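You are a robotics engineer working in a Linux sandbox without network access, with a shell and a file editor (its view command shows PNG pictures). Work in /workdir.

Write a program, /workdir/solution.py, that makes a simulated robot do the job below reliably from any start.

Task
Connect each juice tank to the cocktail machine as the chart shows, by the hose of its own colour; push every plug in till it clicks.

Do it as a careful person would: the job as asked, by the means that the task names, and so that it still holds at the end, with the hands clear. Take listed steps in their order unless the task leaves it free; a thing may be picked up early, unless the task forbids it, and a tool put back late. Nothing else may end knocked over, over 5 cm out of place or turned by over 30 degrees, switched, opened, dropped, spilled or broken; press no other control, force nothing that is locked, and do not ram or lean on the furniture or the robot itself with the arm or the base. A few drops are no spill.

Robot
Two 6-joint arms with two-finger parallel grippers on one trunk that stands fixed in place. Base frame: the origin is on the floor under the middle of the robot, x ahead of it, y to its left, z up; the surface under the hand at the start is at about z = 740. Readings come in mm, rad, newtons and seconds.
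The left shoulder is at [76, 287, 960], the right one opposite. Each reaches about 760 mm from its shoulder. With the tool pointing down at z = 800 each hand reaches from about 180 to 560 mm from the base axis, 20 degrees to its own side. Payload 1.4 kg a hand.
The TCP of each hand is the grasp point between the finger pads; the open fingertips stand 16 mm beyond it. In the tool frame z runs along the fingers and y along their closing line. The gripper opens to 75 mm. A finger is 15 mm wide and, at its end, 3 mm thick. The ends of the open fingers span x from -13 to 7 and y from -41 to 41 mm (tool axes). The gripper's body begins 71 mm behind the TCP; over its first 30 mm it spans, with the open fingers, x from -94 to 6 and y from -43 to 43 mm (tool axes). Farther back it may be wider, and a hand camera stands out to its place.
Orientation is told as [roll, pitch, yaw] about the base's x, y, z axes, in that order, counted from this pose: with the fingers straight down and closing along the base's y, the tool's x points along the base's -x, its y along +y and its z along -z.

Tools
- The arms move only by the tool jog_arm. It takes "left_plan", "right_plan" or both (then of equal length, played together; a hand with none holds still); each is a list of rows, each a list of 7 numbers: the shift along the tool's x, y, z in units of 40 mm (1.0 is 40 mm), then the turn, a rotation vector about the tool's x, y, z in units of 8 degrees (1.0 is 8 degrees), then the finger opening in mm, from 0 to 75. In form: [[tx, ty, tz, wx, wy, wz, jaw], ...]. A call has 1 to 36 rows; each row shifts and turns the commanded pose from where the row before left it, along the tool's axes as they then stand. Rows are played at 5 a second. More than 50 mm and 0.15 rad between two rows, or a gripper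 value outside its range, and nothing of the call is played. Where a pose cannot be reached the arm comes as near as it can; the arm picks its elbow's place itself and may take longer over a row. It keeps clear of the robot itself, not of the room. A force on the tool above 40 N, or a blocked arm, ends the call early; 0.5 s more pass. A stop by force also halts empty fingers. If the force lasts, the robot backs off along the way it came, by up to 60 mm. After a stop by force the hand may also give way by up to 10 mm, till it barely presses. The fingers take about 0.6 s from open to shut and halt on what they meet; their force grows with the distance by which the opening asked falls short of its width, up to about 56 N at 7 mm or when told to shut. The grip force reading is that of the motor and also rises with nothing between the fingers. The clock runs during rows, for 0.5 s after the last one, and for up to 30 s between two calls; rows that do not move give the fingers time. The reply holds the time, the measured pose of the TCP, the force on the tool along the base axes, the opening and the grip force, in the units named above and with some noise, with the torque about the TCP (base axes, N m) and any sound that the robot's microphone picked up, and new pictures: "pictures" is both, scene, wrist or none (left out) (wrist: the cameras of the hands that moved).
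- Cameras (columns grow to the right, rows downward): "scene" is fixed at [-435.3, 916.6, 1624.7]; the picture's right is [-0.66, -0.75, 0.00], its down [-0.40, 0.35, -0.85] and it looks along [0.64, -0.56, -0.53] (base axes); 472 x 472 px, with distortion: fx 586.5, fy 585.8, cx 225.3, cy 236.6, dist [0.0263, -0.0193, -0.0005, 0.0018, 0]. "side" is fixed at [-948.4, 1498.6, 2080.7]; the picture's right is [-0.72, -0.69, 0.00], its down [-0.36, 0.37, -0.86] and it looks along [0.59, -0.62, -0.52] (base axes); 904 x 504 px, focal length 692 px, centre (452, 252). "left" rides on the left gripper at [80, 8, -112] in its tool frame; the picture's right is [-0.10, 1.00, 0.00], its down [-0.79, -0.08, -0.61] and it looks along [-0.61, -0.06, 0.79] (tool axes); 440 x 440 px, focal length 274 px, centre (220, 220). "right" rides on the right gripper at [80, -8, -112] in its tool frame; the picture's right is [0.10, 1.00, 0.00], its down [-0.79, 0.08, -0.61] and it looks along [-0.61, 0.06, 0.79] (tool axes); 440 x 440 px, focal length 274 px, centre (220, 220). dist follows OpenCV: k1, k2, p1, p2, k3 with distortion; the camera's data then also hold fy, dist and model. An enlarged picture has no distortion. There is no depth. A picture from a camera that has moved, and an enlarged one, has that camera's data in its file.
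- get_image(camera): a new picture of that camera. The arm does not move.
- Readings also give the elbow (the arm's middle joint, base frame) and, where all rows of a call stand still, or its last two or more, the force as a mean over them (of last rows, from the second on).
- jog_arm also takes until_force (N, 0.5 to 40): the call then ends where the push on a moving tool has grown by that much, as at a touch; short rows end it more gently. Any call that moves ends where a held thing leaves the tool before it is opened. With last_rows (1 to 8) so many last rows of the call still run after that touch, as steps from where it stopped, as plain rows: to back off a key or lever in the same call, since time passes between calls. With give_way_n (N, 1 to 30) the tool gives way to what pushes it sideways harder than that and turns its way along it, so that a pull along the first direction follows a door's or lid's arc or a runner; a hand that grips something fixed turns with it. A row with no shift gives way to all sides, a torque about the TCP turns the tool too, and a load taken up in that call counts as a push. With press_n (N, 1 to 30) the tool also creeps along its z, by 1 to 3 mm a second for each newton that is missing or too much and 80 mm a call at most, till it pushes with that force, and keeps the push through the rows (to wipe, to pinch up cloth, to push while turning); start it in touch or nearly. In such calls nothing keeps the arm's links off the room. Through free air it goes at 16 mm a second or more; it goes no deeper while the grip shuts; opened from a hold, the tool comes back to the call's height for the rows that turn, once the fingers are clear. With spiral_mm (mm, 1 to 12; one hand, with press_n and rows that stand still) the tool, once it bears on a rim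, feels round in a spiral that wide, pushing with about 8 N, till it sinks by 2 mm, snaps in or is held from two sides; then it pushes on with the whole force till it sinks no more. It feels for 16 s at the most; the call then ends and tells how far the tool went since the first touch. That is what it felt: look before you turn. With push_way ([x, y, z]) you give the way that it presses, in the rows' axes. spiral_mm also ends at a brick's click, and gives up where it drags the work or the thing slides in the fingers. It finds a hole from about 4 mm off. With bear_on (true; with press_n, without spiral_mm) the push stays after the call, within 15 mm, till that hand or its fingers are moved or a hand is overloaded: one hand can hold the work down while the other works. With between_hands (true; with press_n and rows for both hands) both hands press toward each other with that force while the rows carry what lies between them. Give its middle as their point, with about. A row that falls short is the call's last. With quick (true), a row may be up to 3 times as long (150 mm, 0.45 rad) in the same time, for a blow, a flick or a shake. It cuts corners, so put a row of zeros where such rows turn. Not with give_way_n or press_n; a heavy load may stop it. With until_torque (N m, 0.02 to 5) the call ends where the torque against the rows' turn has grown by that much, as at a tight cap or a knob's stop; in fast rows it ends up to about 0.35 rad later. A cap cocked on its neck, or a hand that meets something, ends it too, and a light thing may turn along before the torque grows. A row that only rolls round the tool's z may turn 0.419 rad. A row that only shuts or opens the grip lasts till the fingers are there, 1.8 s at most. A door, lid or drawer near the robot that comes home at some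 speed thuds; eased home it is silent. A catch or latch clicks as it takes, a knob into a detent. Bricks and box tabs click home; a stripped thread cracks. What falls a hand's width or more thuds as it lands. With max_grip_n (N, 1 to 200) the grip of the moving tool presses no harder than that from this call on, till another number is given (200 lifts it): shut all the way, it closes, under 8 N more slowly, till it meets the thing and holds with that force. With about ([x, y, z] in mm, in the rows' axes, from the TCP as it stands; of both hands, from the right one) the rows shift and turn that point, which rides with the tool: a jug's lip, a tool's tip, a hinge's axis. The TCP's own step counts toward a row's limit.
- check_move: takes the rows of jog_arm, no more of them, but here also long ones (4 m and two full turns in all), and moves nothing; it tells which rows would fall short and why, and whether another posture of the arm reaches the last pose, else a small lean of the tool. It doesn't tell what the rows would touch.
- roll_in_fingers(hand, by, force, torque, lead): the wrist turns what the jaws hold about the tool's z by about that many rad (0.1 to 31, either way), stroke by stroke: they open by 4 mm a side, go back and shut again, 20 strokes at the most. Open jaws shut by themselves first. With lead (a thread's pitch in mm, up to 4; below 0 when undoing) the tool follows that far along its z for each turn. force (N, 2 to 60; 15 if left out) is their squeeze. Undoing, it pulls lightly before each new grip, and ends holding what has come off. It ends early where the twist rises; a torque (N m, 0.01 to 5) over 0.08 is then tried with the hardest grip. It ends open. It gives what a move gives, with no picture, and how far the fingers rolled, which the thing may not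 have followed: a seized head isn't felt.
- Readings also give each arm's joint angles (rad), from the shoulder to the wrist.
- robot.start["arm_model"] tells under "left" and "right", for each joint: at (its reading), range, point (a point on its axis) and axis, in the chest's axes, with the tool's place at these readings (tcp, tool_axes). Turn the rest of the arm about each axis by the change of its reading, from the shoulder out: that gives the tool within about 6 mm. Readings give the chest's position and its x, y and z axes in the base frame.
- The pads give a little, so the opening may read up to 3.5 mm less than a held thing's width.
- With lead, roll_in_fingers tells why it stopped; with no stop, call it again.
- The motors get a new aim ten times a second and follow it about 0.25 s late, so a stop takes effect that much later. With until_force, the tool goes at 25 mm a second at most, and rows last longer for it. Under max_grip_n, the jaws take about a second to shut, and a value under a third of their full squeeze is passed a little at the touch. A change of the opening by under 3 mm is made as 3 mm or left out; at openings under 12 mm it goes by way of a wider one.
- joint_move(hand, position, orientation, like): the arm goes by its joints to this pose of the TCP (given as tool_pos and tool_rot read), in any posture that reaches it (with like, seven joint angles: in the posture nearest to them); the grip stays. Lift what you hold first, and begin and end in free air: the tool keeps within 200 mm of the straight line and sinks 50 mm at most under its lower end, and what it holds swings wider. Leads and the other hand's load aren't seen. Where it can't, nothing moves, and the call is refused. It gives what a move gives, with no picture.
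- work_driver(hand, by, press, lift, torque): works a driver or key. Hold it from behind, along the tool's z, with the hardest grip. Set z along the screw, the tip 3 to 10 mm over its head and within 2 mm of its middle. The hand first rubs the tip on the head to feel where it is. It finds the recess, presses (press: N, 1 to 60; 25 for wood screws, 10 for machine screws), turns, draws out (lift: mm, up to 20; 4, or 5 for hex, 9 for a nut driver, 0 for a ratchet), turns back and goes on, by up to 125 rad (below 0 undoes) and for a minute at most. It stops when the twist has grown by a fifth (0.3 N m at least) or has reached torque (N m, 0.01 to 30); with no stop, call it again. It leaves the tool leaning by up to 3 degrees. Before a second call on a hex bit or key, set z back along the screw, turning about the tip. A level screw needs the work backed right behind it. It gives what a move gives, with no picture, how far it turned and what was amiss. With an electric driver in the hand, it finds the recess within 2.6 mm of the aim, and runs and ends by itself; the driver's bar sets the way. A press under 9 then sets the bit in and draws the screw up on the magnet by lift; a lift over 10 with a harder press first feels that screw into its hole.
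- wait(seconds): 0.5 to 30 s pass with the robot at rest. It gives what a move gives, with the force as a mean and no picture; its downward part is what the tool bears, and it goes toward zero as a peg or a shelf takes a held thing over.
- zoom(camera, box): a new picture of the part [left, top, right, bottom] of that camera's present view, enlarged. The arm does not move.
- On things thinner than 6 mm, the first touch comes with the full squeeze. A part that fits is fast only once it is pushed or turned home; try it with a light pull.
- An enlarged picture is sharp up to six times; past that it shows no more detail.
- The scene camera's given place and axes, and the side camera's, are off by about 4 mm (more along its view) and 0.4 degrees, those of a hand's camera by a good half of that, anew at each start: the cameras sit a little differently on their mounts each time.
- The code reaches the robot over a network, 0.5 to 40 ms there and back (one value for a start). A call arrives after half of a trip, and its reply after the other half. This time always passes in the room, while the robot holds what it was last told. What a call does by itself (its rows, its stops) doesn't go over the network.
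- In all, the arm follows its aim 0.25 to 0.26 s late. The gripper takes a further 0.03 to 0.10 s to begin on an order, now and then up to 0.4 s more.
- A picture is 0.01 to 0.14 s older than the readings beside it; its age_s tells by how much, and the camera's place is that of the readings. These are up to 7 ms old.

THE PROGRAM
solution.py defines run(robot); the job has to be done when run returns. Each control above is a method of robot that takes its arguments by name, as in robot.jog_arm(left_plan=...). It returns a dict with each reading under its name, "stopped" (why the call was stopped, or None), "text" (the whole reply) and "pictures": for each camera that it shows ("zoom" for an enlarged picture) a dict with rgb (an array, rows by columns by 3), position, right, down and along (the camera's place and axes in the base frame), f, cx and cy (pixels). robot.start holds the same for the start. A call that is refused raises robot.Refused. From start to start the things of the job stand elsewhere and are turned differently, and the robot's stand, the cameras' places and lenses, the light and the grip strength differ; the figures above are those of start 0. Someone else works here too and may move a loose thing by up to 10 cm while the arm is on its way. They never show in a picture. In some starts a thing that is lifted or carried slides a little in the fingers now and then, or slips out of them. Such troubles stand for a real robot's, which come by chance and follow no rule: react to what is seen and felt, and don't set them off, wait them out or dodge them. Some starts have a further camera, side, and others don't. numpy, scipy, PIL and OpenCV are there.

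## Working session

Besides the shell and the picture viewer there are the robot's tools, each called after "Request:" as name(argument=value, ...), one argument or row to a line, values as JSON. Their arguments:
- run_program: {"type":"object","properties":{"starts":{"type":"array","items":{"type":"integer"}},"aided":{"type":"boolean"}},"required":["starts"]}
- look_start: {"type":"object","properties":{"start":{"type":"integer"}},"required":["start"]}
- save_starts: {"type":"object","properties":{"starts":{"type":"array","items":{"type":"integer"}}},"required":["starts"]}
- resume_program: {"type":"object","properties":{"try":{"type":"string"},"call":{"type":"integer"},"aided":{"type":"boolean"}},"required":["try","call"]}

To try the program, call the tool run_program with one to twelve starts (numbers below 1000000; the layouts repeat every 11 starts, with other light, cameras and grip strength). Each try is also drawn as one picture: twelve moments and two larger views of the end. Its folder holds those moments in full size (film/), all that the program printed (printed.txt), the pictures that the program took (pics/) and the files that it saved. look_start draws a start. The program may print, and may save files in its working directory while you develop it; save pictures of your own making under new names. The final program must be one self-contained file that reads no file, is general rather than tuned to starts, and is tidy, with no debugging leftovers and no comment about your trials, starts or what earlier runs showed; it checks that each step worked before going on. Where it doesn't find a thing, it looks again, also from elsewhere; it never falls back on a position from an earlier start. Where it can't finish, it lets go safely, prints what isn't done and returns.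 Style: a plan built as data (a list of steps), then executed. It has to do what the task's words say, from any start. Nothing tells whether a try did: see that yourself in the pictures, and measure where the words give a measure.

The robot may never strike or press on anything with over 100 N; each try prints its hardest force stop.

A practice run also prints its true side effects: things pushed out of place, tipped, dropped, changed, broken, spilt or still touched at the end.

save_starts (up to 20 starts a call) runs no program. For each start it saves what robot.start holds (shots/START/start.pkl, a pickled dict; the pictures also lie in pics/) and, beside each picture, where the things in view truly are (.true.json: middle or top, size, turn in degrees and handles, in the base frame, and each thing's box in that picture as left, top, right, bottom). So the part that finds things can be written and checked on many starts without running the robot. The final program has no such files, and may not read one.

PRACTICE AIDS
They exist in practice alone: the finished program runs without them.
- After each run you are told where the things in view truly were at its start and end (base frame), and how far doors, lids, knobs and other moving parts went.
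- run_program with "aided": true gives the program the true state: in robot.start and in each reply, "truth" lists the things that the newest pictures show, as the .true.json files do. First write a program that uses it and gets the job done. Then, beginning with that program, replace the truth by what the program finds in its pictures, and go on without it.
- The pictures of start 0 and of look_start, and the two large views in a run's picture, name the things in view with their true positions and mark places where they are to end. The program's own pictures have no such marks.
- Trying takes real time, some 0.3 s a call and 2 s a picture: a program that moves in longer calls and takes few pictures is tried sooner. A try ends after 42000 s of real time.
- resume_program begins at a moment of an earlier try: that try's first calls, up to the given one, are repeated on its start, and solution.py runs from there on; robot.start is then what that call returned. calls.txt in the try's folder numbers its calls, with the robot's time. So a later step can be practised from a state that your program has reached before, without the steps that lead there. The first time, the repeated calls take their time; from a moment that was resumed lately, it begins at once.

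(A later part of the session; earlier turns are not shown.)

View /workdir/tmp/a.png

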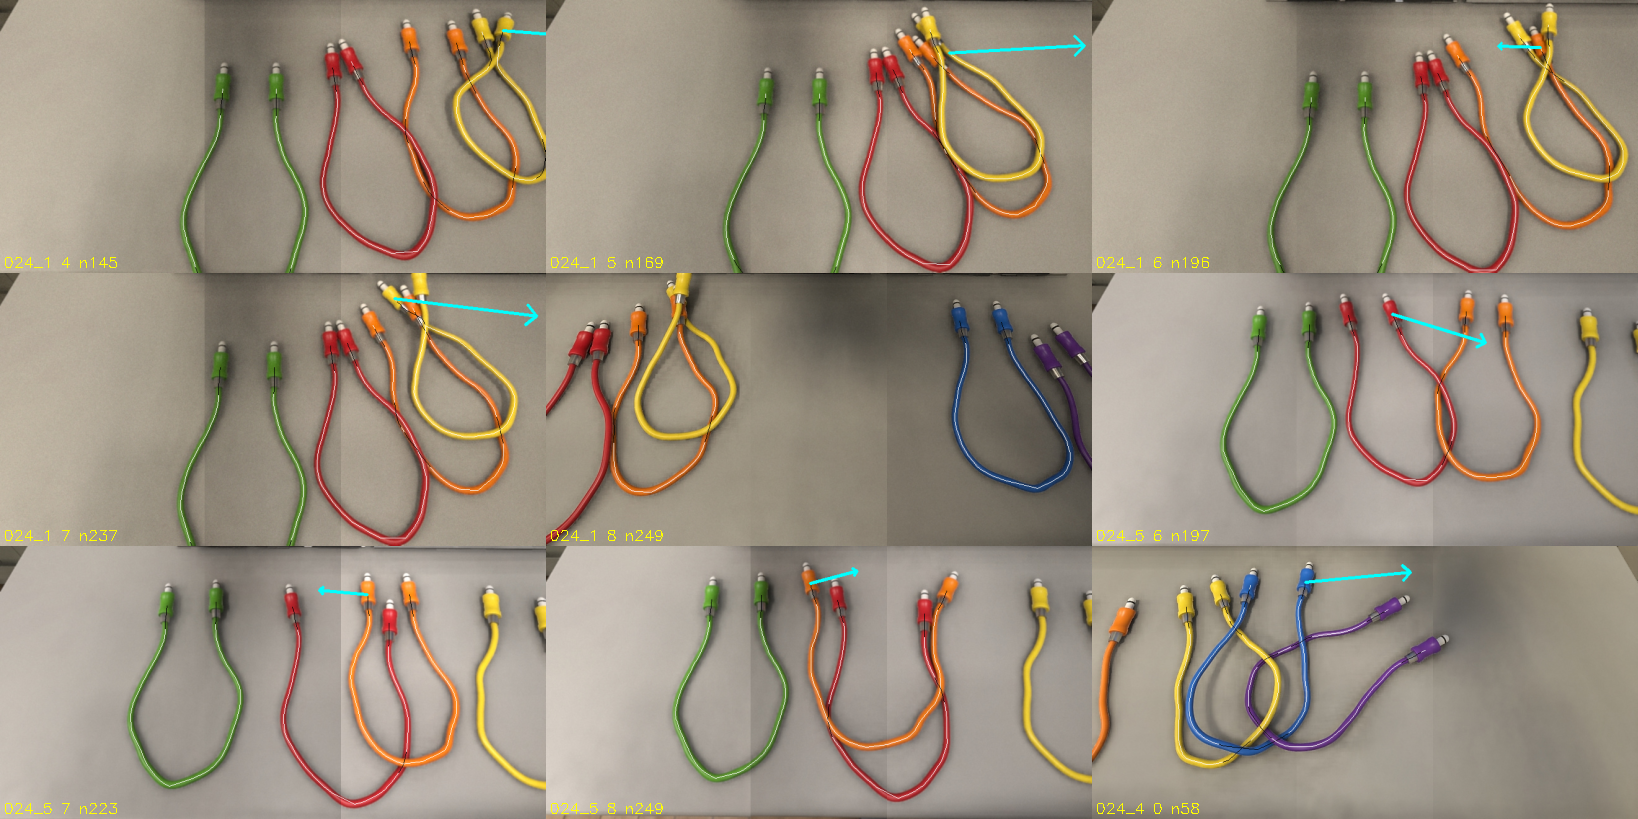

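```bash
cd /workdir && wc -l src/*.py && cat build.sh && cat src/01_head.py src/02_geom.py src/03_view.py
```

```text
   82 src/01_head.py
   69 src/02_geom.py
  122 src/03_view.py
  101 src/04_machine.py
  128 src/05_plugs.py
  129 src/05b_hoses.py
   81 src/06_chart.py
  405 src/07_arm.py
  523 src/08_job.py
   36 src/dbg.py
 1676 total
#!/bin/bash
# usage: build.sh [experiment.py]
cd /workdir
cat src/0*.py > dev/core.py; cat src/dbg.py >> dev/core.py
if [ -n "$1" ]; then cat dev/core.py $1 > solution.py; else sed 's/^def run(robot):$/def main(robot):/' src/0*.py > solution.py; cat src/dbg.py >> solution.py; fi
"""Connect each juice tank to the cocktail machine as the chart shows.

All places are told in the machine's frame, in mm: its origin lies on the table under the middle
of the row of ports, x points into the machine, y to the left, z up. Each arm learns how its
readings relate to that frame by watching the machine's front with its hand camera.
"""
from collections import Counter, namedtuple
from contextlib import contextmanager, suppress
from itertools import permutations, product, starmap
from operator import itemgetter

import cv2
import numpy as np
from scipy.ndimage import median_filter, minimum_filter
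from scipy.optimize import linear_sum_assignment
from scipy.spatial.transform import Rotation

# The machine. Sockets 0-2 and 9-11 are the tanks', 3-8 are the ports 1 to 6.
SOCKET_Y = np.array([350, 270, 190, 112.5, 67.5, 22.5, -22.5, -67.5, -112.5, -190, -270, -350])
SOCKET_Z = 40.0
SOCKETS = np.c_[np.zeros(12), SOCKET_Y, np.full(12, SOCKET_Z)]
IS_PORT = np.abs(SOCKET_Y) < 150
RING_RADIUS = np.where(IS_PORT, 11.0, 12.2)
PANEL_TOP, PANEL_BOTTOM, PANEL_HALF = 76.4, 6.4, 138.2
HUES = {"green": 96, "red": 357, "orange": 25, "yellow": 51, "blue": 218, "purple": 270}

# A plug. Its frame lies in the middle of its coloured body, with x toward the nose.
BODY_RADIUS, WAIST_RADIUS, BODY_HALF, NOSE_END, CRIMP_END = 8.5, 7.6, 14.0, 28.0, -24.0

HOSE_LENGTH, PACE = 420.0, 5.0  # from plug to plug, and the steps in which it is followed
UNSEEN = 0.35  # what a hidden piece of hose counts, where one that shows counts 1

# The hand, in the tool's frame.
FINGERTIP = np.array([6.0, 2.6, 16.0])  # the corner nearest the table; y counts from the pad
HAND_CORNERS = np.array([(x, sign * y, z) for sign in (1, -1) for x, y, z in
                         [(-13, 18, 16), (-94, 43, -71), (-94, 60, -101), (6, 60, -71)]])
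PITCH = 46.0  # tilt of the fingers at which the hand clears the tanks and its camera the table
PINCH = np.array([0.0, 0.0, 12.0])  # where the pads hold a plug
TOOL_DOWN = np.diag([-1.0, 1.0, -1.0])
OPEN, WIDE = 27.0, 75.0

# The arm's six moving joints.
JOINTS = [0, 1, 3, 4, 5, 6]
FRICTION = np.array([0.010, 0.013, 0.018, 0.019, 0.015, 0.012])  # rad by which each one trails
STIFFNESS = np.array([80, 80, 80, 10, 10, 10]) * 1000.0  # N mm per rad
MOST_LEAD = 0.46  # rad; a joint that trails much more than this counts as blocked

# Poses of the left hand as (position, yaw, pitch); the right hand's are their mirror images.
PARKED = ((-150, 340, 240), 0, 20)
LEARNING_POSES = [((-130, 150, 210), 0, 42), ((-150, 120, 170), 0, 0), ((-110, 300, 150), -10, 25),
                  ((-120, 200, 100), -30, 45), ((-140, 330, 140), 0, 0), ((-160, 230, 180), 0, 0)]
CHART_POSES = [((-60, 330, 380), 5, 58), ((-90, 290, 400), 10, 55), ((-90, 250, 400), -12, 55),
               ((-90, 400, 400), 20, 50)]

# Handling.
SEARCH = [(0, 0), (60, 0), (0, -140), (0, 140), (70, -140), (70, 140), (30, -280), (30, 280)]  # back, aside
BY_BODY, BY_CRIMP = -2.5, -27.0  # where along a plug it is pinched
SURE = 0.6  # from here on a sighting counts as a plug
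NEAREST, ROOM = 30.0, 50.0  # the least and the ample distance from a loose plug to the next hose
LANE = 100.0  # the width that a loose hose takes up
SPRING_BACK = 15.0  # how much farther than needed a plug is laid
TRAIL = 130.0  # how far apart a springy hose lets its plugs lie
SURVEY_FAR = 280.0  # how far from the middle the camera goes to see the outermost hoses
FARTHEST = 480.0  # how far from the middle plugs may be laid
DRAGGED, OVER_TABLE, OVER_LOOSE, OVER_PLUGGED = 12.0, 28.0, 55.0, 75.0  # how high plugs are carried
LIGHT_GRIP, FULL_GRIP = 6, 200  # N
AWKWARD = 14.0  # a grip that costs more than this only serves to lay the plug better
SEEKING = np.array([(0, 0), (0, 1.4), (1.6, 0.4), (-1.6, 0.4), (0, -1.6)])  # off the socket in y and z
PUSHES = [  # the gap aimed at, the force forward and down (N), the joints' greatest lead (rad)
    (6, 8, 0, MOST_LEAD), (1, 15, 1, MOST_LEAD), (1, 26, 3, MOST_LEAD), (1, 36, 5, 0.7), (1, 42, 8, 0.8)]

Plug = namedtuple("Plug", "colour pose sure view")  # a sighting; sure goes from 0 to 1
Hose = namedtuple("Hose", "colour lane course level")  # at a crossing, the higher level is on top
Move = namedtuple("Move", "gain colour end spot")
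Lane = namedtuple("Lane", "sign inner")  # a side of the table, from this far off the middle on
Grip = namedtuple("Grip", "along pitch back swing jaw astride cost", defaults=(0, 0, OPEN, False, 0))


class Trouble(Exception):
    """A step did not work."""


# ---------------------------------------------------------------- geometry

def frame(position=(0, 0, 0), axes=None):
    matrix = np.eye(4)
    matrix[:3, 3] = position
    if axes is not None:
        matrix[:3, :3] = axes
    return matrix


def turn(vector):
    return cv2.Rodrigues(np.asarray(vector, float))[0]


def twist(step):
    """The frame of a shift (step[:3]) and a rotation vector (step[3:])."""
    return frame(step[:3], turn(step[3:]))


def untwist(matrix):
    return np.r_[matrix[:3, 3], Rotation.from_matrix(matrix[:3, :3]).as_rotvec()]


def between(a, b):
    """The twist that leads from frame a to frame b, in a's axes."""
    return untwist(np.linalg.inv(a) @ b)


def carry(matrix, points):
    return np.asarray(points) @ matrix[:3, :3].T + matrix[:3, 3]


def shifted(pose, x=0.0, y=0.0, z=0.0):
    return frame((x, y, z)) @ pose


def unit(vectors):
    return vectors / (np.linalg.norm(vectors, axis=-1, keepdims=True) + 1e-12)


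def heading(yaw, rise=0.0):
    """Axes whose x is turned left by yaw and raised by rise (degrees)."""
    return turn([0, 0, np.radians(yaw)]) @ turn([0, -np.radians(rise), 0])


def yaw_of(pose):
    return np.degrees(np.arctan2(pose[1, 0], pose[0, 0]))


def hand_pose(position, yaw, pitch):
    """The tool with its fingers swung forward from straight down by pitch, then turned by yaw."""
    return frame(position, heading(yaw, pitch) @ TOOL_DOWN)


def hand_angles(pose):
    """The yaw and pitch of a pose of the tool."""
    return np.degrees([np.arctan2(-pose[0, 1], pose[1, 1]), np.arctan2(-pose[2, 0], -pose[2, 2])])


def spread(shift, degrees):
    """A covariance of twists from their standard deviations."""
    return np.diag(np.r_[np.ones(3) * shift, np.radians(np.ones(3) * degrees)] ** 2)


def slopes(function, x, step=1e-5):
    value = function(x)
    return value, np.stack([(function(x + d) - value) / step for d in np.eye(len(x)) * step], -1)


# ---------------------------------------------------------------- pictures

def sample(image, pixels):
    flat = np.asarray(pixels, np.float32).reshape(-1, 2)
    padded = np.pad(flat, ((0, -len(flat) % 64 + 64), (0, 0))).reshape(-1, 64, 2)
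    values = cv2.remap(image, padded, None, cv2.INTER_LINEAR, borderMode=cv2.BORDER_REPLICATE)
    return values.ravel()[:len(flat)].reshape(np.shape(pixels)[:-1])


def grey_point(rgb):
    """The picture's own colour for grey things."""
    pixels = rgb[::3, ::3].reshape(-1, 3).astype(np.float32)
    top = pixels.max(1)
    plain = pixels[(top - pixels.min(1) < 0.27 * top) & (top < 250)]
    return np.median(plain[plain.max(1) >= np.percentile(plain.max(1), 50)], axis=0)


class View:
    """A white-balanced picture (1 is the table's brightness) and the camera's pose."""

    def __init__(self, picture, white=None, pose=None):
        self.white = grey_point(picture["rgb"]) if white is None else white
        rgb = (picture["rgb"] / self.white).astype(np.float32)
        self.raw = picture["rgb"]  # DBG
        self.grey = rgb.min(2)
        self.chroma = rgb.max(2) - self.grey
        hsv = cv2.cvtColor(rgb, cv2.COLOR_RGB2HSV)
        self.hue = hsv[..., 0]
        self.coloured = (hsv[..., 1] > 0.42) & (self.chroma > 0.14)
        self.layers = {"grey": self.grey, "chroma": self.chroma}
        self.f = picture["f"]
        self.centre = np.array([picture["cx"], picture["cy"]]) - 0.5
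        self.size = np.array(rgb.shape[1::-1])
        self.hidden = np.zeros(rgb.shape[:2], np.float32)
        self.pose = pose

    def layer(self, name):
        """How strongly each pixel shows this: "grey", "chroma" or the name of a colour."""
        if name not in self.layers:
            self.layers[name] = self.chroma * np.exp(-(self.hue_gap(name) / 18) ** 4)
        return self.layers[name]

    def hue_gap(self, colour):
        return np.abs((self.hue - HUES[colour] + 180) % 360 - 180)

    def mask(self, colour):
        return self.coloured & (self.hue_gap(colour) < 13 + 7 * (HUES[colour] in range(90, 300)))

    def pixels(self, points):
        """Where points, given in the camera's axes, appear."""
        return self.f * points[..., :2] / np.maximum(points[..., 2:], 5.0) + self.centre

    def project(self, points):
        return self.pixels(carry(np.linalg.inv(self.pose), points))

    def rays(self, pixels):
        flat = (np.asarray(pixels) - self.centre) / self.f
        return unit(np.concatenate([flat, np.ones_like(flat[..., :1])], -1))

    def at_height(self, pixels, z):
        rays = self.rays(pixels) @ self.pose[:3, :3].T
        reach = (z - self.pose[2, 3]) / np.minimum(rays[..., 2:], -0.02)
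        return self.pose[:3, 3] + rays * reach

    def shows(self, pixels, margin=3):
        inside = ((pixels > margin) & (pixels < self.size - 1 - margin)).all(-1)
        return inside & (sample(self.hidden, pixels) < 0.5)

    def hide(self, corners):
        """Marks the convex thing with these corners (camera axes) as blocking the view."""
        hull = cv2.convexHull(self.pixels(corners).clip(-9000, 9000).astype(np.int32))
        cv2.fillConvexPoly(self.hidden, hull, 1.0)

    def edges(self, name, pixels, normals, reach):
        """Along each normal: the offset of the steepest fall of a layer, and its height."""
        steps = np.arange(-reach - 1, reach + 1.01, 0.5)
        profile = sample(self.layer(name), pixels[:, None] + steps[:, None] * normals[:, None])
        fall, steps = profile[:, :-4] - profile[:, 4:], steps[2:-2]
        best = (fall * (1 - 0.4 * (steps / reach) ** 2)).argmax(1)
        height = fall[np.arange(len(best)), best]
        near = np.abs(steps - steps[best, None]) < 1.6
        weight = np.clip(fall - 0.5 * height[:, None], 0, None) * near
        return (weight @ steps) / (weight.sum(1) + 1e-9), height


def fit_outline(view, place, outline, covariance, reaches, start=None, noise=0.5):
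    """Moves a model till its outline lies on the picture's edges.

    place(x) is the model's frame in the camera's axes, with x scattered about zero by covariance.
    outline(eye) gives points, tangents, the side on which the layer falls, and the layers' names.
    Returns x, the information that the picture gave about it, which points show and which fit.
    """
    prior = np.linalg.inv(covariance)
    x = np.zeros(len(prior)) if start is None else np.array(start, float)
    for reach in reaches:
        model = place(x)
        points, tangents, sides, names = outline(np.linalg.inv(model)[:3, 3])
        pixels, ahead, aside = (view.pixels(carry(model, points + 0.1 * d))
                                for d in (0, tangents, sides))
        normals = unit((ahead - pixels) @ [[0, -1], [1, 0]])
        normals *= np.sign(((aside - pixels) * normals).sum(1))[:, None]
        shown = view.shows(pixels) & (carry(model, points)[:, 2] > 30)
        offsets, heights = np.zeros((2, len(points)))
        for name in set(names[shown]):
            part = shown & (names == name)
            offsets[part], heights[part] = view.edges(name, pixels[part], normals[part], reach)
        found = heights > 0.07
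        targets = pixels + offsets[:, None] * normals
        gaps, jacobian = slopes(
            lambda y: ((view.pixels(carry(place(y), points)) - targets) * normals).sum(1), x)
        step = np.zeros(len(x))
        for slack in np.geomspace(reach / 2, max(reach / 8, noise), 6):
            left = gaps + jacobian @ step
            weight = found / (1 + (left / slack) ** 2) ** 2 / (2 * noise) ** 2
            information = jacobian.T @ (jacobian * weight[:, None])
            step = -np.linalg.solve(information + prior, jacobian.T @ (weight * gaps) + prior @ x)
        x = x + step
    fits = found & (np.abs(gaps + jacobian @ step) < 2 * noise)
    view.marks = getattr(view, "marks", []) + [(view.pixels(carry(place(x), points))[shown], fits[shown])]  # DBG
    return x, information, shown, fits
```

```bash
cd /workdir && cat src/05b_hoses.py
```

```text
# ---------------------------------------------------------------- loose hoses
# Places on the table are complex numbers here: x + iy.

def place_of(pose):
    return complex(*pose[:2, 3])


def table_pixels(view, places):
    return view.project(np.stack([places.real, places.imag, np.full(places.shape, 6.0)], -1))


def trace(view, colour, courses, other_half=None):
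    """The likeliest way in which one of these beginnings goes on for half a hose, and how well it shows."""
    own = view.mask(colour).astype(np.float32)
    if other_half is not None:
        cv2.polylines(own, [table_pixels(view, other_half[:-4]).astype(np.int32)], False, 0.0, 14)
    layer = np.maximum(cv2.GaussianBlur(own, (0, 0), 2.7), np.float32(UNSEEN) * view.coloured)
    bends, scores = np.radians([0, 5, -5, 12, -12, 24, -24]), np.zeros(len(courses))
    while courses.shape[1] * PACE < HOSE_LENGTH / 2:
        ways = np.outer(courses[:, -1] - courses[:, -2], np.exp(1j * bends))
        places = courses[:, -1:] + ways
        pixels = table_pixels(view, places)
        gains = np.where(view.shows(pixels), sample(layer, pixels), UNSEEN) - 2 * bends ** 2
        scores, places, ways = (scores[:, None] + gains).ravel(), places.ravel(), ways.ravel()
        order = np.argsort(-scores)
        cells = (places / 2).round() + 1000 * ways.round()
        kept = order[np.sort(np.unique(cells[order], return_index=True)[1])[:600]]
        courses, scores = np.c_[courses[kept // len(bends)], places[kept]], scores[kept]
    return courses[0], scores[0] / courses.shape[1]


def follow(plug, last=None):
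    """How well a hose shows from one plug to the last, which may be hidden, and its course."""
    def beginnings(pose):
        return place_of(pose) + np.outer((1, -1), np.arange(5) * PACE) * complex(*pose[:2, 0])

    first, one = trace(plug.view, plug.colour, beginnings(plug.pose))
    second, other = trace(plug.view, plug.colour, beginnings(last.pose) if last else first[None, -2:], first)
    return (one + other) * (min(one, other) > 0.5), np.r_[first, second[::-1] if last else second[2:]]


def find_hoses(view, lanes):
    """The hoses that can be followed. Where one passes under something, its colour and level drop."""
    for colour, lane in lanes.items():
        plugs = sorted(find_plugs(view, colour), key=lambda plug: -plug.sure)[:2]
        score, course = max(starmap(follow, permutations(plugs)), key=itemgetter(0)) if plugs else (0, None)
        view.scores = getattr(view, "scores", {}) | {colour: (len(plugs), round(float(score), 2))}  # DBG
        if score:
            pixels = table_pixels(view, np.linspace(course[:-1], course[1:], 9, axis=1))
            strength = sample(view.layer(colour), pixels)
            usual = median_filter(strength.max(1), 9).clip(0.5 * np.median(strength) + 0.01)
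            level = minimum_filter(strength.min(1), 3) / usual
            yield Hose(colour, lane, course, np.where(view.shows(pixels).all(1), level, UNSEEN))


def crossings(first, second):
    """For each pair of pieces of two lines: 1 or -1 if the second crosses to the left or right."""
    def cross(a, b):
        return (np.conj(a) * b).imag

    along, across, gap = np.diff(first)[:, None], np.diff(second), second[:-1] - first[:-1, None]
    area = cross(along, across)
    shares = np.array([cross(gap, across), cross(gap, along)]) * np.sign(area)
    return np.sign(area) * ((shares >= 0) & (shares < np.abs(area) - 1e-6)).all(0)


def twists(first, second):
    """How many half turns two hoses make round each other at least, or one round itself.

    Each hose is thought to go on straight to the machine at both ends.
    """
    signs = crossings(*(np.r_[1j * course[0].imag, course, 1j * course[-1].imag]
                        for course in (first.course, second.course)))
    if first is second:
        signs = np.triu(signs, 2)
    over = np.sign(np.r_[UNSEEN, first.level, UNSEEN][:, None] - np.r_[UNSEEN, second.level, UNSEEN])
    turns = (signs * over)[signs != 0]
    return max(abs(turns.sum()) - (turns == 0).sum(), len(turns) % 2)


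def swaps(first, second):
    """How often the plugs of two hoses have to pass each other till the hoses lie side by side."""
    gaps = (first.course[[0, -1], None] - second.course[[0, -1]]).imag
    return max(twists(first, second), (gaps * (np.prod(first.lane) - np.prod(second.lane)) < 0).sum())


def tangle(hose, others):
    """The cost of a hose's being tangled; that is undone more easily with its ends apart."""
    count = twists(hose, hose) + sum(swaps(hose, other) for other in others)
    return count and 200 * count + 0.5 * max(0, 110 - abs((hose.course[0] - hose.course[-1]).imag))


def trespass(course, lane, margin=0.0):
    """The cost of a hose's ends lying nearer to the middle than where its lane begins."""
    ends, flanks = np.sort(lane.sign * course[np.array([[0, -1], [20, -21]])].imag)
    lacks = lane.inner + margin + np.array([0, ROOM]) - np.minimum(ends, flanks + 45)
    return (lacks[0] > 0) * (25 + 0.5 * lacks)[lacks > 0].sum()


def tidying_moves(hose, others):
    """The ways to lift a hose's last plug over everything to a free spot, with what they gain."""
    course, end = hose.course, hose.course[-1]
    before = tangle(hose, others) + trespass(course, hose.lane, SPRING_BACK)
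    burden = sum((crossings(course, other.course) * (hose.level[:, None] < other.level))[-14:].any()
                 for other in others)
    lines = [course[:40]] + [other.course[::way] for other in others for way in (1, -1)]
    taken = np.concatenate([np.r_[5 * line[0] - 4 * line[1], line] for line in lines])
    for x, y in product(range(-50, -111, -20), end.imag + np.arange(-172, 173, 8)):
        spot = complex(x, y)
        room = np.abs(spot + np.arange(-30, 21, 10)[:, None] - taken).min()
        if room > 17 and abs(y) < FARTHEST:
            led = hose._replace(course=np.r_[course, spot], level=np.r_[hose.level, 2])
            dragged = course + (spot - end) * np.linspace(-1.5, 1.5, len(course)).clip(0, 1)
            span = abs(y - course[0].imag)
            effort = 0.06 * abs(spot - end) + 0.1 * abs(x + 65) + max(30 - room, 0) + \
                0.6 * max(ROOM - span, 0, (span - TRAIL) / 2)
            gain = before - tangle(led, others) - trespass(dragged, hose.lane, SPRING_BACK) - effort
            yield Move(gain / (1 + 2 * burden), hose.colour, end, spot)


def useful_moves(hoses):
    """The moves that help hoses which are tangled or out of their lanes."""
    for hose, way in product(hoses, (1, -1)):
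        others = [other for other in hoses if other is not hose]
        if tangle(hose, others) + trespass(hose.course, hose.lane):
            turned = hose._replace(course=hose.course[::way], level=hose.level[::way])
            yield from (move for move in tidying_moves(turned, others) if move.gain > 0)
```

```bash
cd /workdir && sed -n 1,330p src/08_job.py
```

```text
# ---------------------------------------------------------------- where plugs and hands go

def seated(socket, gap=0.0):
    """The frame of a plug that is in this socket, or this far from being home."""
    return frame(SOCKETS[socket] - (BODY_HALF + gap) * AHEAD)


def doorstep(socket):
    """The frame of a plug that lies on the table before this socket."""
    return frame((-100, SOCKET_Y[socket], BODY_RADIUS))


def grasp_pose(plug, along, yaw, pitch):
    """The hand with its fingertips beside a plug's axis and just over what the plug lies on."""
    pose = hand_pose((0, 0, 0), yaw, pitch)
    x, y, _ = carry(plug, along * AHEAD) - carry(pose, PINCH)
    height = max(plug[2, 3] - 8.0, 1.0) if along == BY_BODY else 1.0
    return shifted(pose, x, y, height - carry(pose, FINGERTIP)[2])


def take_hold(plug, grip):
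    """The hand's pose for a grip, and the plug's frame in the tool's once the fingers are shut."""
    yaw, rise = yaw_of(plug) - grip.back, np.degrees(np.arcsin(plug[2, 0]))
    pitch = grip.pitch + (np.clip(rise, -25, 8) if grip.pitch == PITCH and abs(rise) > 4 else 0)
    held = np.linalg.inv(grasp_pose(plug, grip.along, yaw, pitch)) @ plug
    return grasp_pose(plug, grip.along, yaw + grip.swing, pitch), held


def axis_points(plugs, tail=CRIMP_END):
    along = np.outer(np.arange(tail, NOSE_END, 6), AHEAD)
    return np.vstack([np.zeros((0, 3))] + [carry(plug, along) for plug in plugs])


def beside_neighbours(hand, jaw, plug, others):
    """The hand's pose, moved sideways so that a finger comes down between two close plugs."""
    points = carry(np.linalg.inv(plug), axis_points(others))
    aside = points[(np.abs(points[:, 0] + 6) < 14) & (np.abs(points[:, 1]) > 10), 1]
    span = jaw + FINGERTIP[1]
    left, right = (min(np.r_[span, sign * aside[sign * aside > 0]]) / 2 for sign in (1, -1))
    return shifted(hand, *plug[:3, 1] * np.clip(left - right, -5.5, 5.5))


def hanging(socket, other):
    """Balls (x, y, z, radius) along a seated plug and along its hose, which bends toward the other socket."""
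    sine, cosine = np.sin(np.linspace((0, np.pi / 2), (np.pi / 2, np.pi), 50)).T
    hose = np.c_[-38 - 128 * sine, (SOCKET_Y[other] - SOCKET_Y[socket]) / 2 * (1 - cosine) ** 1.2,
                 -22 * sine ** 1.5, np.full(50, 4)]
    plug = [(x, 0, 0, 9 if x > -24 else 6) for x in range(-4, -38, -4)]
    return np.vstack([plug, hose]) + np.r_[SOCKETS[socket], 0]


def clash(hand, jaw, balls):
    """How hard the open fingers meet hanging hoses on their way down, and whether they get astride one."""
    x, y, z = carry(np.linalg.inv(hand), balls[:, :3]).T
    ahead = (balls[:, :3] - carry(hand, PINCH)) @ np.cross(hand[:3, 1], (0, 0, 1))
    off_pad, off_tip = np.abs(y) - jaw / 2, FINGERTIP[2] - z
    along = np.min([7 - x, off_tip, 16 - ahead], axis=0) + balls[:, 3]
    across = np.minimum(off_pad, 3 + 0.28 * off_tip - off_pad) + balls[:, 3]
    stiffness = (40 / np.maximum(-38 - balls[:, 0], 18)) ** 2
    return (np.minimum(along, across) * stiffness).max(initial=0), ((along > 8) & (off_pad < 0)).any()


def grips(plug, balls, tried):
    """The ways to take a plug, the best first.

    The hand may face the plug's hose (back), and be swung off its axis till the fingers turn it.
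    """
    own, found = yaw_of(plug), []
    for along, pitch, wider in product((BY_BODY, BY_CRIMP), (PITCH, 32, 18, 0), (0, 15, 30)):
        for back in [0] + [np.copysign(180, own)] * (pitch == 0):
            for swing in dict.fromkeys(-np.clip(own - back, -most, most) for most in (0, 15, 30)):
                grip = Grip(along, pitch, back, swing, OPEN + 0.6 * abs(swing) + wider)
                pressure, astride = clash(take_hold(plug, grip)[0], grip.jaw, balls)
                cost = pressure + 2 * (pitch < PITCH) + 0.1 * (PITCH - pitch) + 0.3 * (abs(swing) + wider) + \
                    AWKWARD * (astride + bool(back) + (along == BY_CRIMP) * 1) + 6 * tried[along, pitch]
                found.append(grip._replace(astride=astride, cost=cost))
    return sorted(found, key=lambda grip: grip.cost)


def free_spot(plug, y, around, balls, tethers):
    """A place for a plug near this y, apart from other plugs and hanging hoses, where its hose lets it lie."""
    taken = axis_points([other for other in around if other is not plug], -60)
    wish = np.array([np.clip(plug[0, 3], -95, -55), y])

    def cost(spot):
        def room(points, ample):
            return np.linalg.norm(axis_points([spot])[:, None, :2] - points[:, :2], axis=2).min(initial=ample)

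        strain = (np.abs(np.abs(spot[1, 3] - tethers) - 0.85 * TRAIL) - 0.35 * TRAIL).clip(0).sum()
        return strain + 0.2 * np.linalg.norm(spot[:2, 3] - wish) - room(taken, 30) - room(balls, 42)

    return min((frame((x, y + more, BODY_RADIUS)) for x in range(-55, -110, -10) for more in range(-150, 151, 5)),
               key=cost)


def upright(held):
    """A held plug's frame, rolled about its axis so that the fingers close level."""
    x = held[:3, 0]
    y = unit([0, 1, 0] - x * x[1]) * np.sign(held[1, 1])
    return frame(held[:3, 3], np.c_[x, y, np.cross(x, y)])


def sides_for(y):
    """The two arms' sides, the nearer one first."""
    return ["left", "right"] if y > 0 else ["right", "left"]


# ---------------------------------------------------------------- the job

class Job:
    """The two arms, and what is known of the machine and the hoses."""

    def __init__(self, robot):
        self.arms = {side: Arm(robot, side) for side in ("left", "right")}
        self.active = None
        self.views = []  # pictures of the bare machine
        self.links = {}  # colour: (port's socket, tank's socket)
        self.plugged = {}  # socket: colour
        self.clicked = set()
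        self.last_seen = {}  # colour: y
        self.tried = Counter()  # the grips that were used since one last served its purpose

    # -------- moving and looking

    def use(self, side):
        """The arm of this side; the other one makes room."""
        arm = self.arms[side]
        if arm is not self.active:
            self.park("left" if side == "right" else "right")
            self.active = arm
            arm.relax()
        return arm

    def look(self, arm, held=None):
        plugs = [seated(socket) for socket in self.plugged]
        return arm.look(plugs if held is None else plugs + [arm.pose @ held])

    def scan(self, y, back=0.0):
        """Looks down at the table; returns the view and the loose plugs in it."""
        arm = self.use(self.active.side if abs(y) < 30 else sides_for(y)[0])
        arm.rise()
        arm.jaw = WIDE
        arm.move(arm.mirrored((-90 - back, np.clip(arm.sign * y, 20, 500), 160), 0, 0))
        view = self.look(arm)
        seen = [plug for colour in HUES for plug in find_plugs(view, colour)]
        for colour in HUES:
            places = [plug.pose[1, 3] for plug in seen if plug.colour == colour and plug.sure > SURE]
            if places:
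                self.last_seen[colour] = np.mean(places)
        print("  scan", round(y), view.located, [(p.colour[0], *p.pose[:2, 3].round().astype(int).tolist(), round(yaw_of(p.pose)), round(float(p.sure), 1)) for p in seen])  # DBG
        return view, seen

    def survey(self, y, lanes):
        """Of the hoses with these lanes, those that lie round this y."""
        arm = self.use(sides_for(y)[0])
        arm.rise()
        arm.jaw = WIDE
        arm.move(arm.mirrored((-205, np.clip(abs(y), 50, SURVEY_FAR), 255), 6, 0))
        hoses = list(find_hoses(arm.panorama(self.look(arm)), lanes))
        print("  survey", round(y), [(h.colour[0], *np.sort(h.course[[0, -1]].imag).round().astype(int).tolist(), round(tangle(h, [o for o in hoses if o is not h]))) for h in hoses])  # DBG
        return hoses

    def gap(self, colour, socket):
        """Looks how far the plug in a socket is from being home; None if there is none."""
        view, home = self.scan(SOCKET_Y[socket])[0], seated(socket)[:3, 3]
        close = self.active.zoom(view, home, 3)
        marks = plug_marks(close, home, AHEAD, np.arange(-13, 0, 2), (-4, 0, 4), 0)
        share = sample(close.mask(colour).astype(np.float32), marks).mean()
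        if share < (0.15 if socket in self.clicked else 0.5):
            self.plugged.pop(socket, None)
            self.clicked.discard(socket)
            return None
        self.plugged[socket] = colour
        plug, fit = fit_plug(close, colour, [seated(socket, gap) for gap in (2, 8)],
                             (4, 0.8, 0.5, 1.5, 1.5), (24, 12, 6, 3), ("flanks", "rear"))
        print("  gap", socket, round(share, 2), plug[:3, 3] - home, round(fit, 2), socket in self.clicked)  # DBG
        return home[0] - plug[0, 3]

    def find(self, colour):
        """The loose ends of a hose, the port's first, and the frames of all plugs around."""
        port, tank = SOCKET_Y[list(self.links[colour])]
        wanted = 2 - list(self.plugged.values()).count(colour)
        near, seen = self.last_seen.get(colour, 1.7 * tank - np.copysign(250, tank)), []
        for back, aside in SEARCH:
            found, seen = seen + self.scan(near + aside, back)[1], []
            for plug in sorted(found, key=lambda plug: -plug.sure):
                if all(np.linalg.norm(plug.pose[:3, 3] - other.pose[:3, 3]) > 13 for other in seen):
                    seen.append(plug)
            ends = [plug for plug in seen if plug.colour == colour and plug.sure > SURE][:wanted]
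            if len(ends) == wanted:
                break
        ends = ends or [plug for plug in seen if plug.colour == colour][:1]
        if not ends:
            raise Trouble(f"no loose {colour} plug is to be seen")
        way = sum(end.pose[:3, 0] for end in ends)
        ends.sort(key=lambda end: (tank - port) * np.cross(way, carry(end.pose, -100 * AHEAD))[2])
        return ends, [plug.pose for plug in seen]

    # -------- handling a plug

    def hanging_hoses(self):
        ends = [link[::way] for link in self.links.values() for way in (1, -1)]
        return np.vstack([np.zeros((0, 4))] + [hanging(socket, other if other in self.plugged else socket)
                                               for socket, other in ends if socket in self.plugged])

    def spot_for(self, plug, y, around):
        tethers = SOCKET_Y[[socket for socket, colour in self.plugged.items() if colour == plug.colour]]
        return free_spot(plug.pose, y, around, self.hanging_hoses(), tethers)

    def choose(self, plug, options, goals):
        """An arm, one of the grips and one of the goals to which it can bring a plug; or None."""
        for side in sides_for(plug.pose[1, 3] + goals[0][1, 3]):
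            arm = self.use(side)
            for goal, grip in product(goals, options):
                hand, held = take_hold(plug.pose, grip)
                down = goal @ np.linalg.inv(upright(held))
                if arm.reaches(shifted(hand, z=100), shifted(hand, x=-8, z=45), hand, shifted(down, z=40), down):
                    return arm, grip, goal
        return None

    def pick(self, arm, plug, around, grip):
        """Looks closely at a plug, which may hang in the air, and takes it; returns how it is held."""
        self.tried[grip.along, grip.pitch] += 1
        hand = take_hold(plug.pose, grip)[0]
        arm.jaw = WIDE
        arm.move(shifted(hand, z=100), shifted(hand, z=55))
        sight = plug.view.pose[:3, 3] - plug.pose[:3, 3]
        guesses = [shifted(plug.pose, *sight * lift / sight[2]) @ frame(axes=heading(0, rise))
                   for lift in range(0, 50, 6) for rise in (0, -20, 20)]
        view = self.look(arm)
        pose, fit = fit_plug(view, plug.colour, guesses, (3, 3, 2, 6, 6), (8, 4, 2.5, 2))
        print("  hover", pose[:3, 3], round(yaw_of(pose)), round(np.degrees(pose[2, 0])), round(fit, 2), view.located, *np.round(grip))  # DBG
        if fit < 0.4:
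            raise Trouble(f"the {plug.colour} plug isn't where it was seen")
        hand, held = take_hold(pose, grip)
        if grip.along == BY_BODY:
            hand = beside_neighbours(hand, grip.jaw, pose, [p for p in around if p is not plug.pose])
        return arm.grasp(hand, held, grip)

    def shift(self, plug, around, spot, height=OVER_TABLE):
        """Lays a plug on this spot, as nearly facing the machine as can be."""
        yaw = yaw_of(plug.pose)
        print("  shift", plug.colour, plug.pose[:2, 3].round(), round(yaw), "to", spot[:2, 3].round())  # DBG
        goals = [spot @ frame(axes=heading(yaw - np.clip(yaw, -most, most))) for most in (180, 90, 45)]
        choice = self.choose(plug, grips(plug.pose, self.hanging_hoses(), self.tried), goals)
        if not choice:
            raise Trouble(f"the {plug.colour} plug lies out of reach")
        arm, grip, goal = choice
        held = self.pick(arm, plug, around, grip)
        arm.lift(held, DRAGGED if grip.astride else max(height, self.height_for(plug.pose, spot)))
        arm.lay(held, goal)
        arm.let_go()

    def height_for(self, start, goal):
        """How high a plug has to be carried between two places."""
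        low, high = sorted((start[1, 3], goal[1, 3]))
        return OVER_PLUGGED if any(low - 20 < SOCKET_Y[socket] < high + 20 for socket in self.plugged) else OVER_TABLE

    def fetch(self, colour, socket):
        """Puts a loose plug into a socket, or first lays it better if that can't be done."""
        ends, around = self.find(colour)
        plug = ends[0 if IS_PORT[socket] else -1]
        options = [grip for grip in grips(plug.pose, self.hanging_hoses(), self.tried) if grip.cost < AWKWARD]
        choice = self.choose(plug, options, [doorstep(socket)])
        if not choice:
            return self.shift(plug, around, self.spot_for(plug, plug.pose[1, 3], around))
        arm, grip, _ = choice
        held, height = self.pick(arm, plug, around, grip), self.height_for(plug.pose, seated(socket))
        try:
            arm.lift(held, height)
            self.insert(arm, colour, socket, held if grip.pitch == PITCH else arm.settle(held, doorstep(socket)))
        except Trouble:
            if arm.reading("opening") > 8:
                held = take_hold(plug.pose, Grip(BY_BODY, PITCH))[1]
                arm.lift(held, height)
                arm.lay(held, self.spot_for(plug, plug.pose[1, 3], around) if len(ends) == 1 else doorstep(socket))
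            raise

    def measure(self, arm, colour, held):
        """The frame of the held plug in the tool's, as the camera shows it, and whether it sits well."""
        view = self.look(arm, held)
        expected = arm.pose @ held
        close = arm.zoom(view, expected[:3, 3], 3)
        guesses = [expected @ frame((0, 0, z), heading(0, rise))
                   for z in (0, 4, -4) for rise in (0, -14, 14)]
        plug, fit = fit_plug(close, colour, guesses, (3, 2, 3, 6, 2), (24, 12, 6, 3), ("front", "rear"))
        held = upright(np.linalg.inv(arm.pose) @ plug)
        along, _, above = carry(np.linalg.inv(held), PINCH)
        pitch = hand_angles(np.linalg.inv(held))[1]
        print("  held", between(expected, plug)[[0, 1, 2, 4, 5]] * [1, 1, 1, 57, 57], round(fit, 2), view.located, np.array([along, above, pitch]))  # DBG
        if fit < 0.3 or not -14 < along < 5:
            raise Trouble(f"the {colour} plug has slid in the fingers")
        return held, fit > 0.55 and above < 5 and 38 < pitch < 56

    def insert(self, arm, colour, socket, held):
        """Brings the held plug to a socket and pushes it in."""
        slack = np.sign(SOCKET_Y[list(self.links[colour])].mean() - SOCKET_Y[socket])
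        outward = np.sign(SOCKET_Y[socket] - 300 * arm.sign)

        def hand(gap, y=0.0, z=0.0):
            return shifted(seated(socket, gap), 0, y, z) @ np.linalg.inv(upright(held))

        self.last_seen[colour] = SOCKET_Y[socket] + slack * 120
        offsets, settled = list(SEEKING + np.median(arm.offsets, axis=0)), 0
        while offsets and settled < 3:
            arm.move(hand(36, 38 * slack, 28), step=20)
            held, sits_well = self.measure(arm, colour, held)
            if not sits_well:
                held, settled = arm.settle(held, doorstep(socket)), settled + 1
                continue
            y, z = offsets.pop(0)
            arm.move(hand(34, 7 * outward, 24), hand(34, 7 * outward), step=15)
            self.look(arm, held)
            arm.glide(hand(19, y, z), (-15, 7 * outward, 0), carry(held, NOSE), (2.5, 0.8, 0.9))
            arm.go_on(hand(12, y, z), 3)
            if self.press(arm, socket, held, hand(0, y, z)):
                self.plugged[socket] = colour
                return arm.let_go()
            arm.move(hand(32, 0, 2), step=10)
        raise Trouble(f"the {colour} plug doesn't find its socket")

    def press(self, arm, socket, held, home):
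        """Presses harder and harder till the plug clicks; tells whether its nose is in."""
        def nose():
            return carry(arm.pose @ held, NOSE) - SOCKETS[socket]

        show("  touch", arm, nose())  # DBG
        trim = 0.0
        for gap, forward, down, most in PUSHES:
            free = arm.push(shifted(home, -gap), carry(held, NOSE), (forward, 0, trim - down), most)
```

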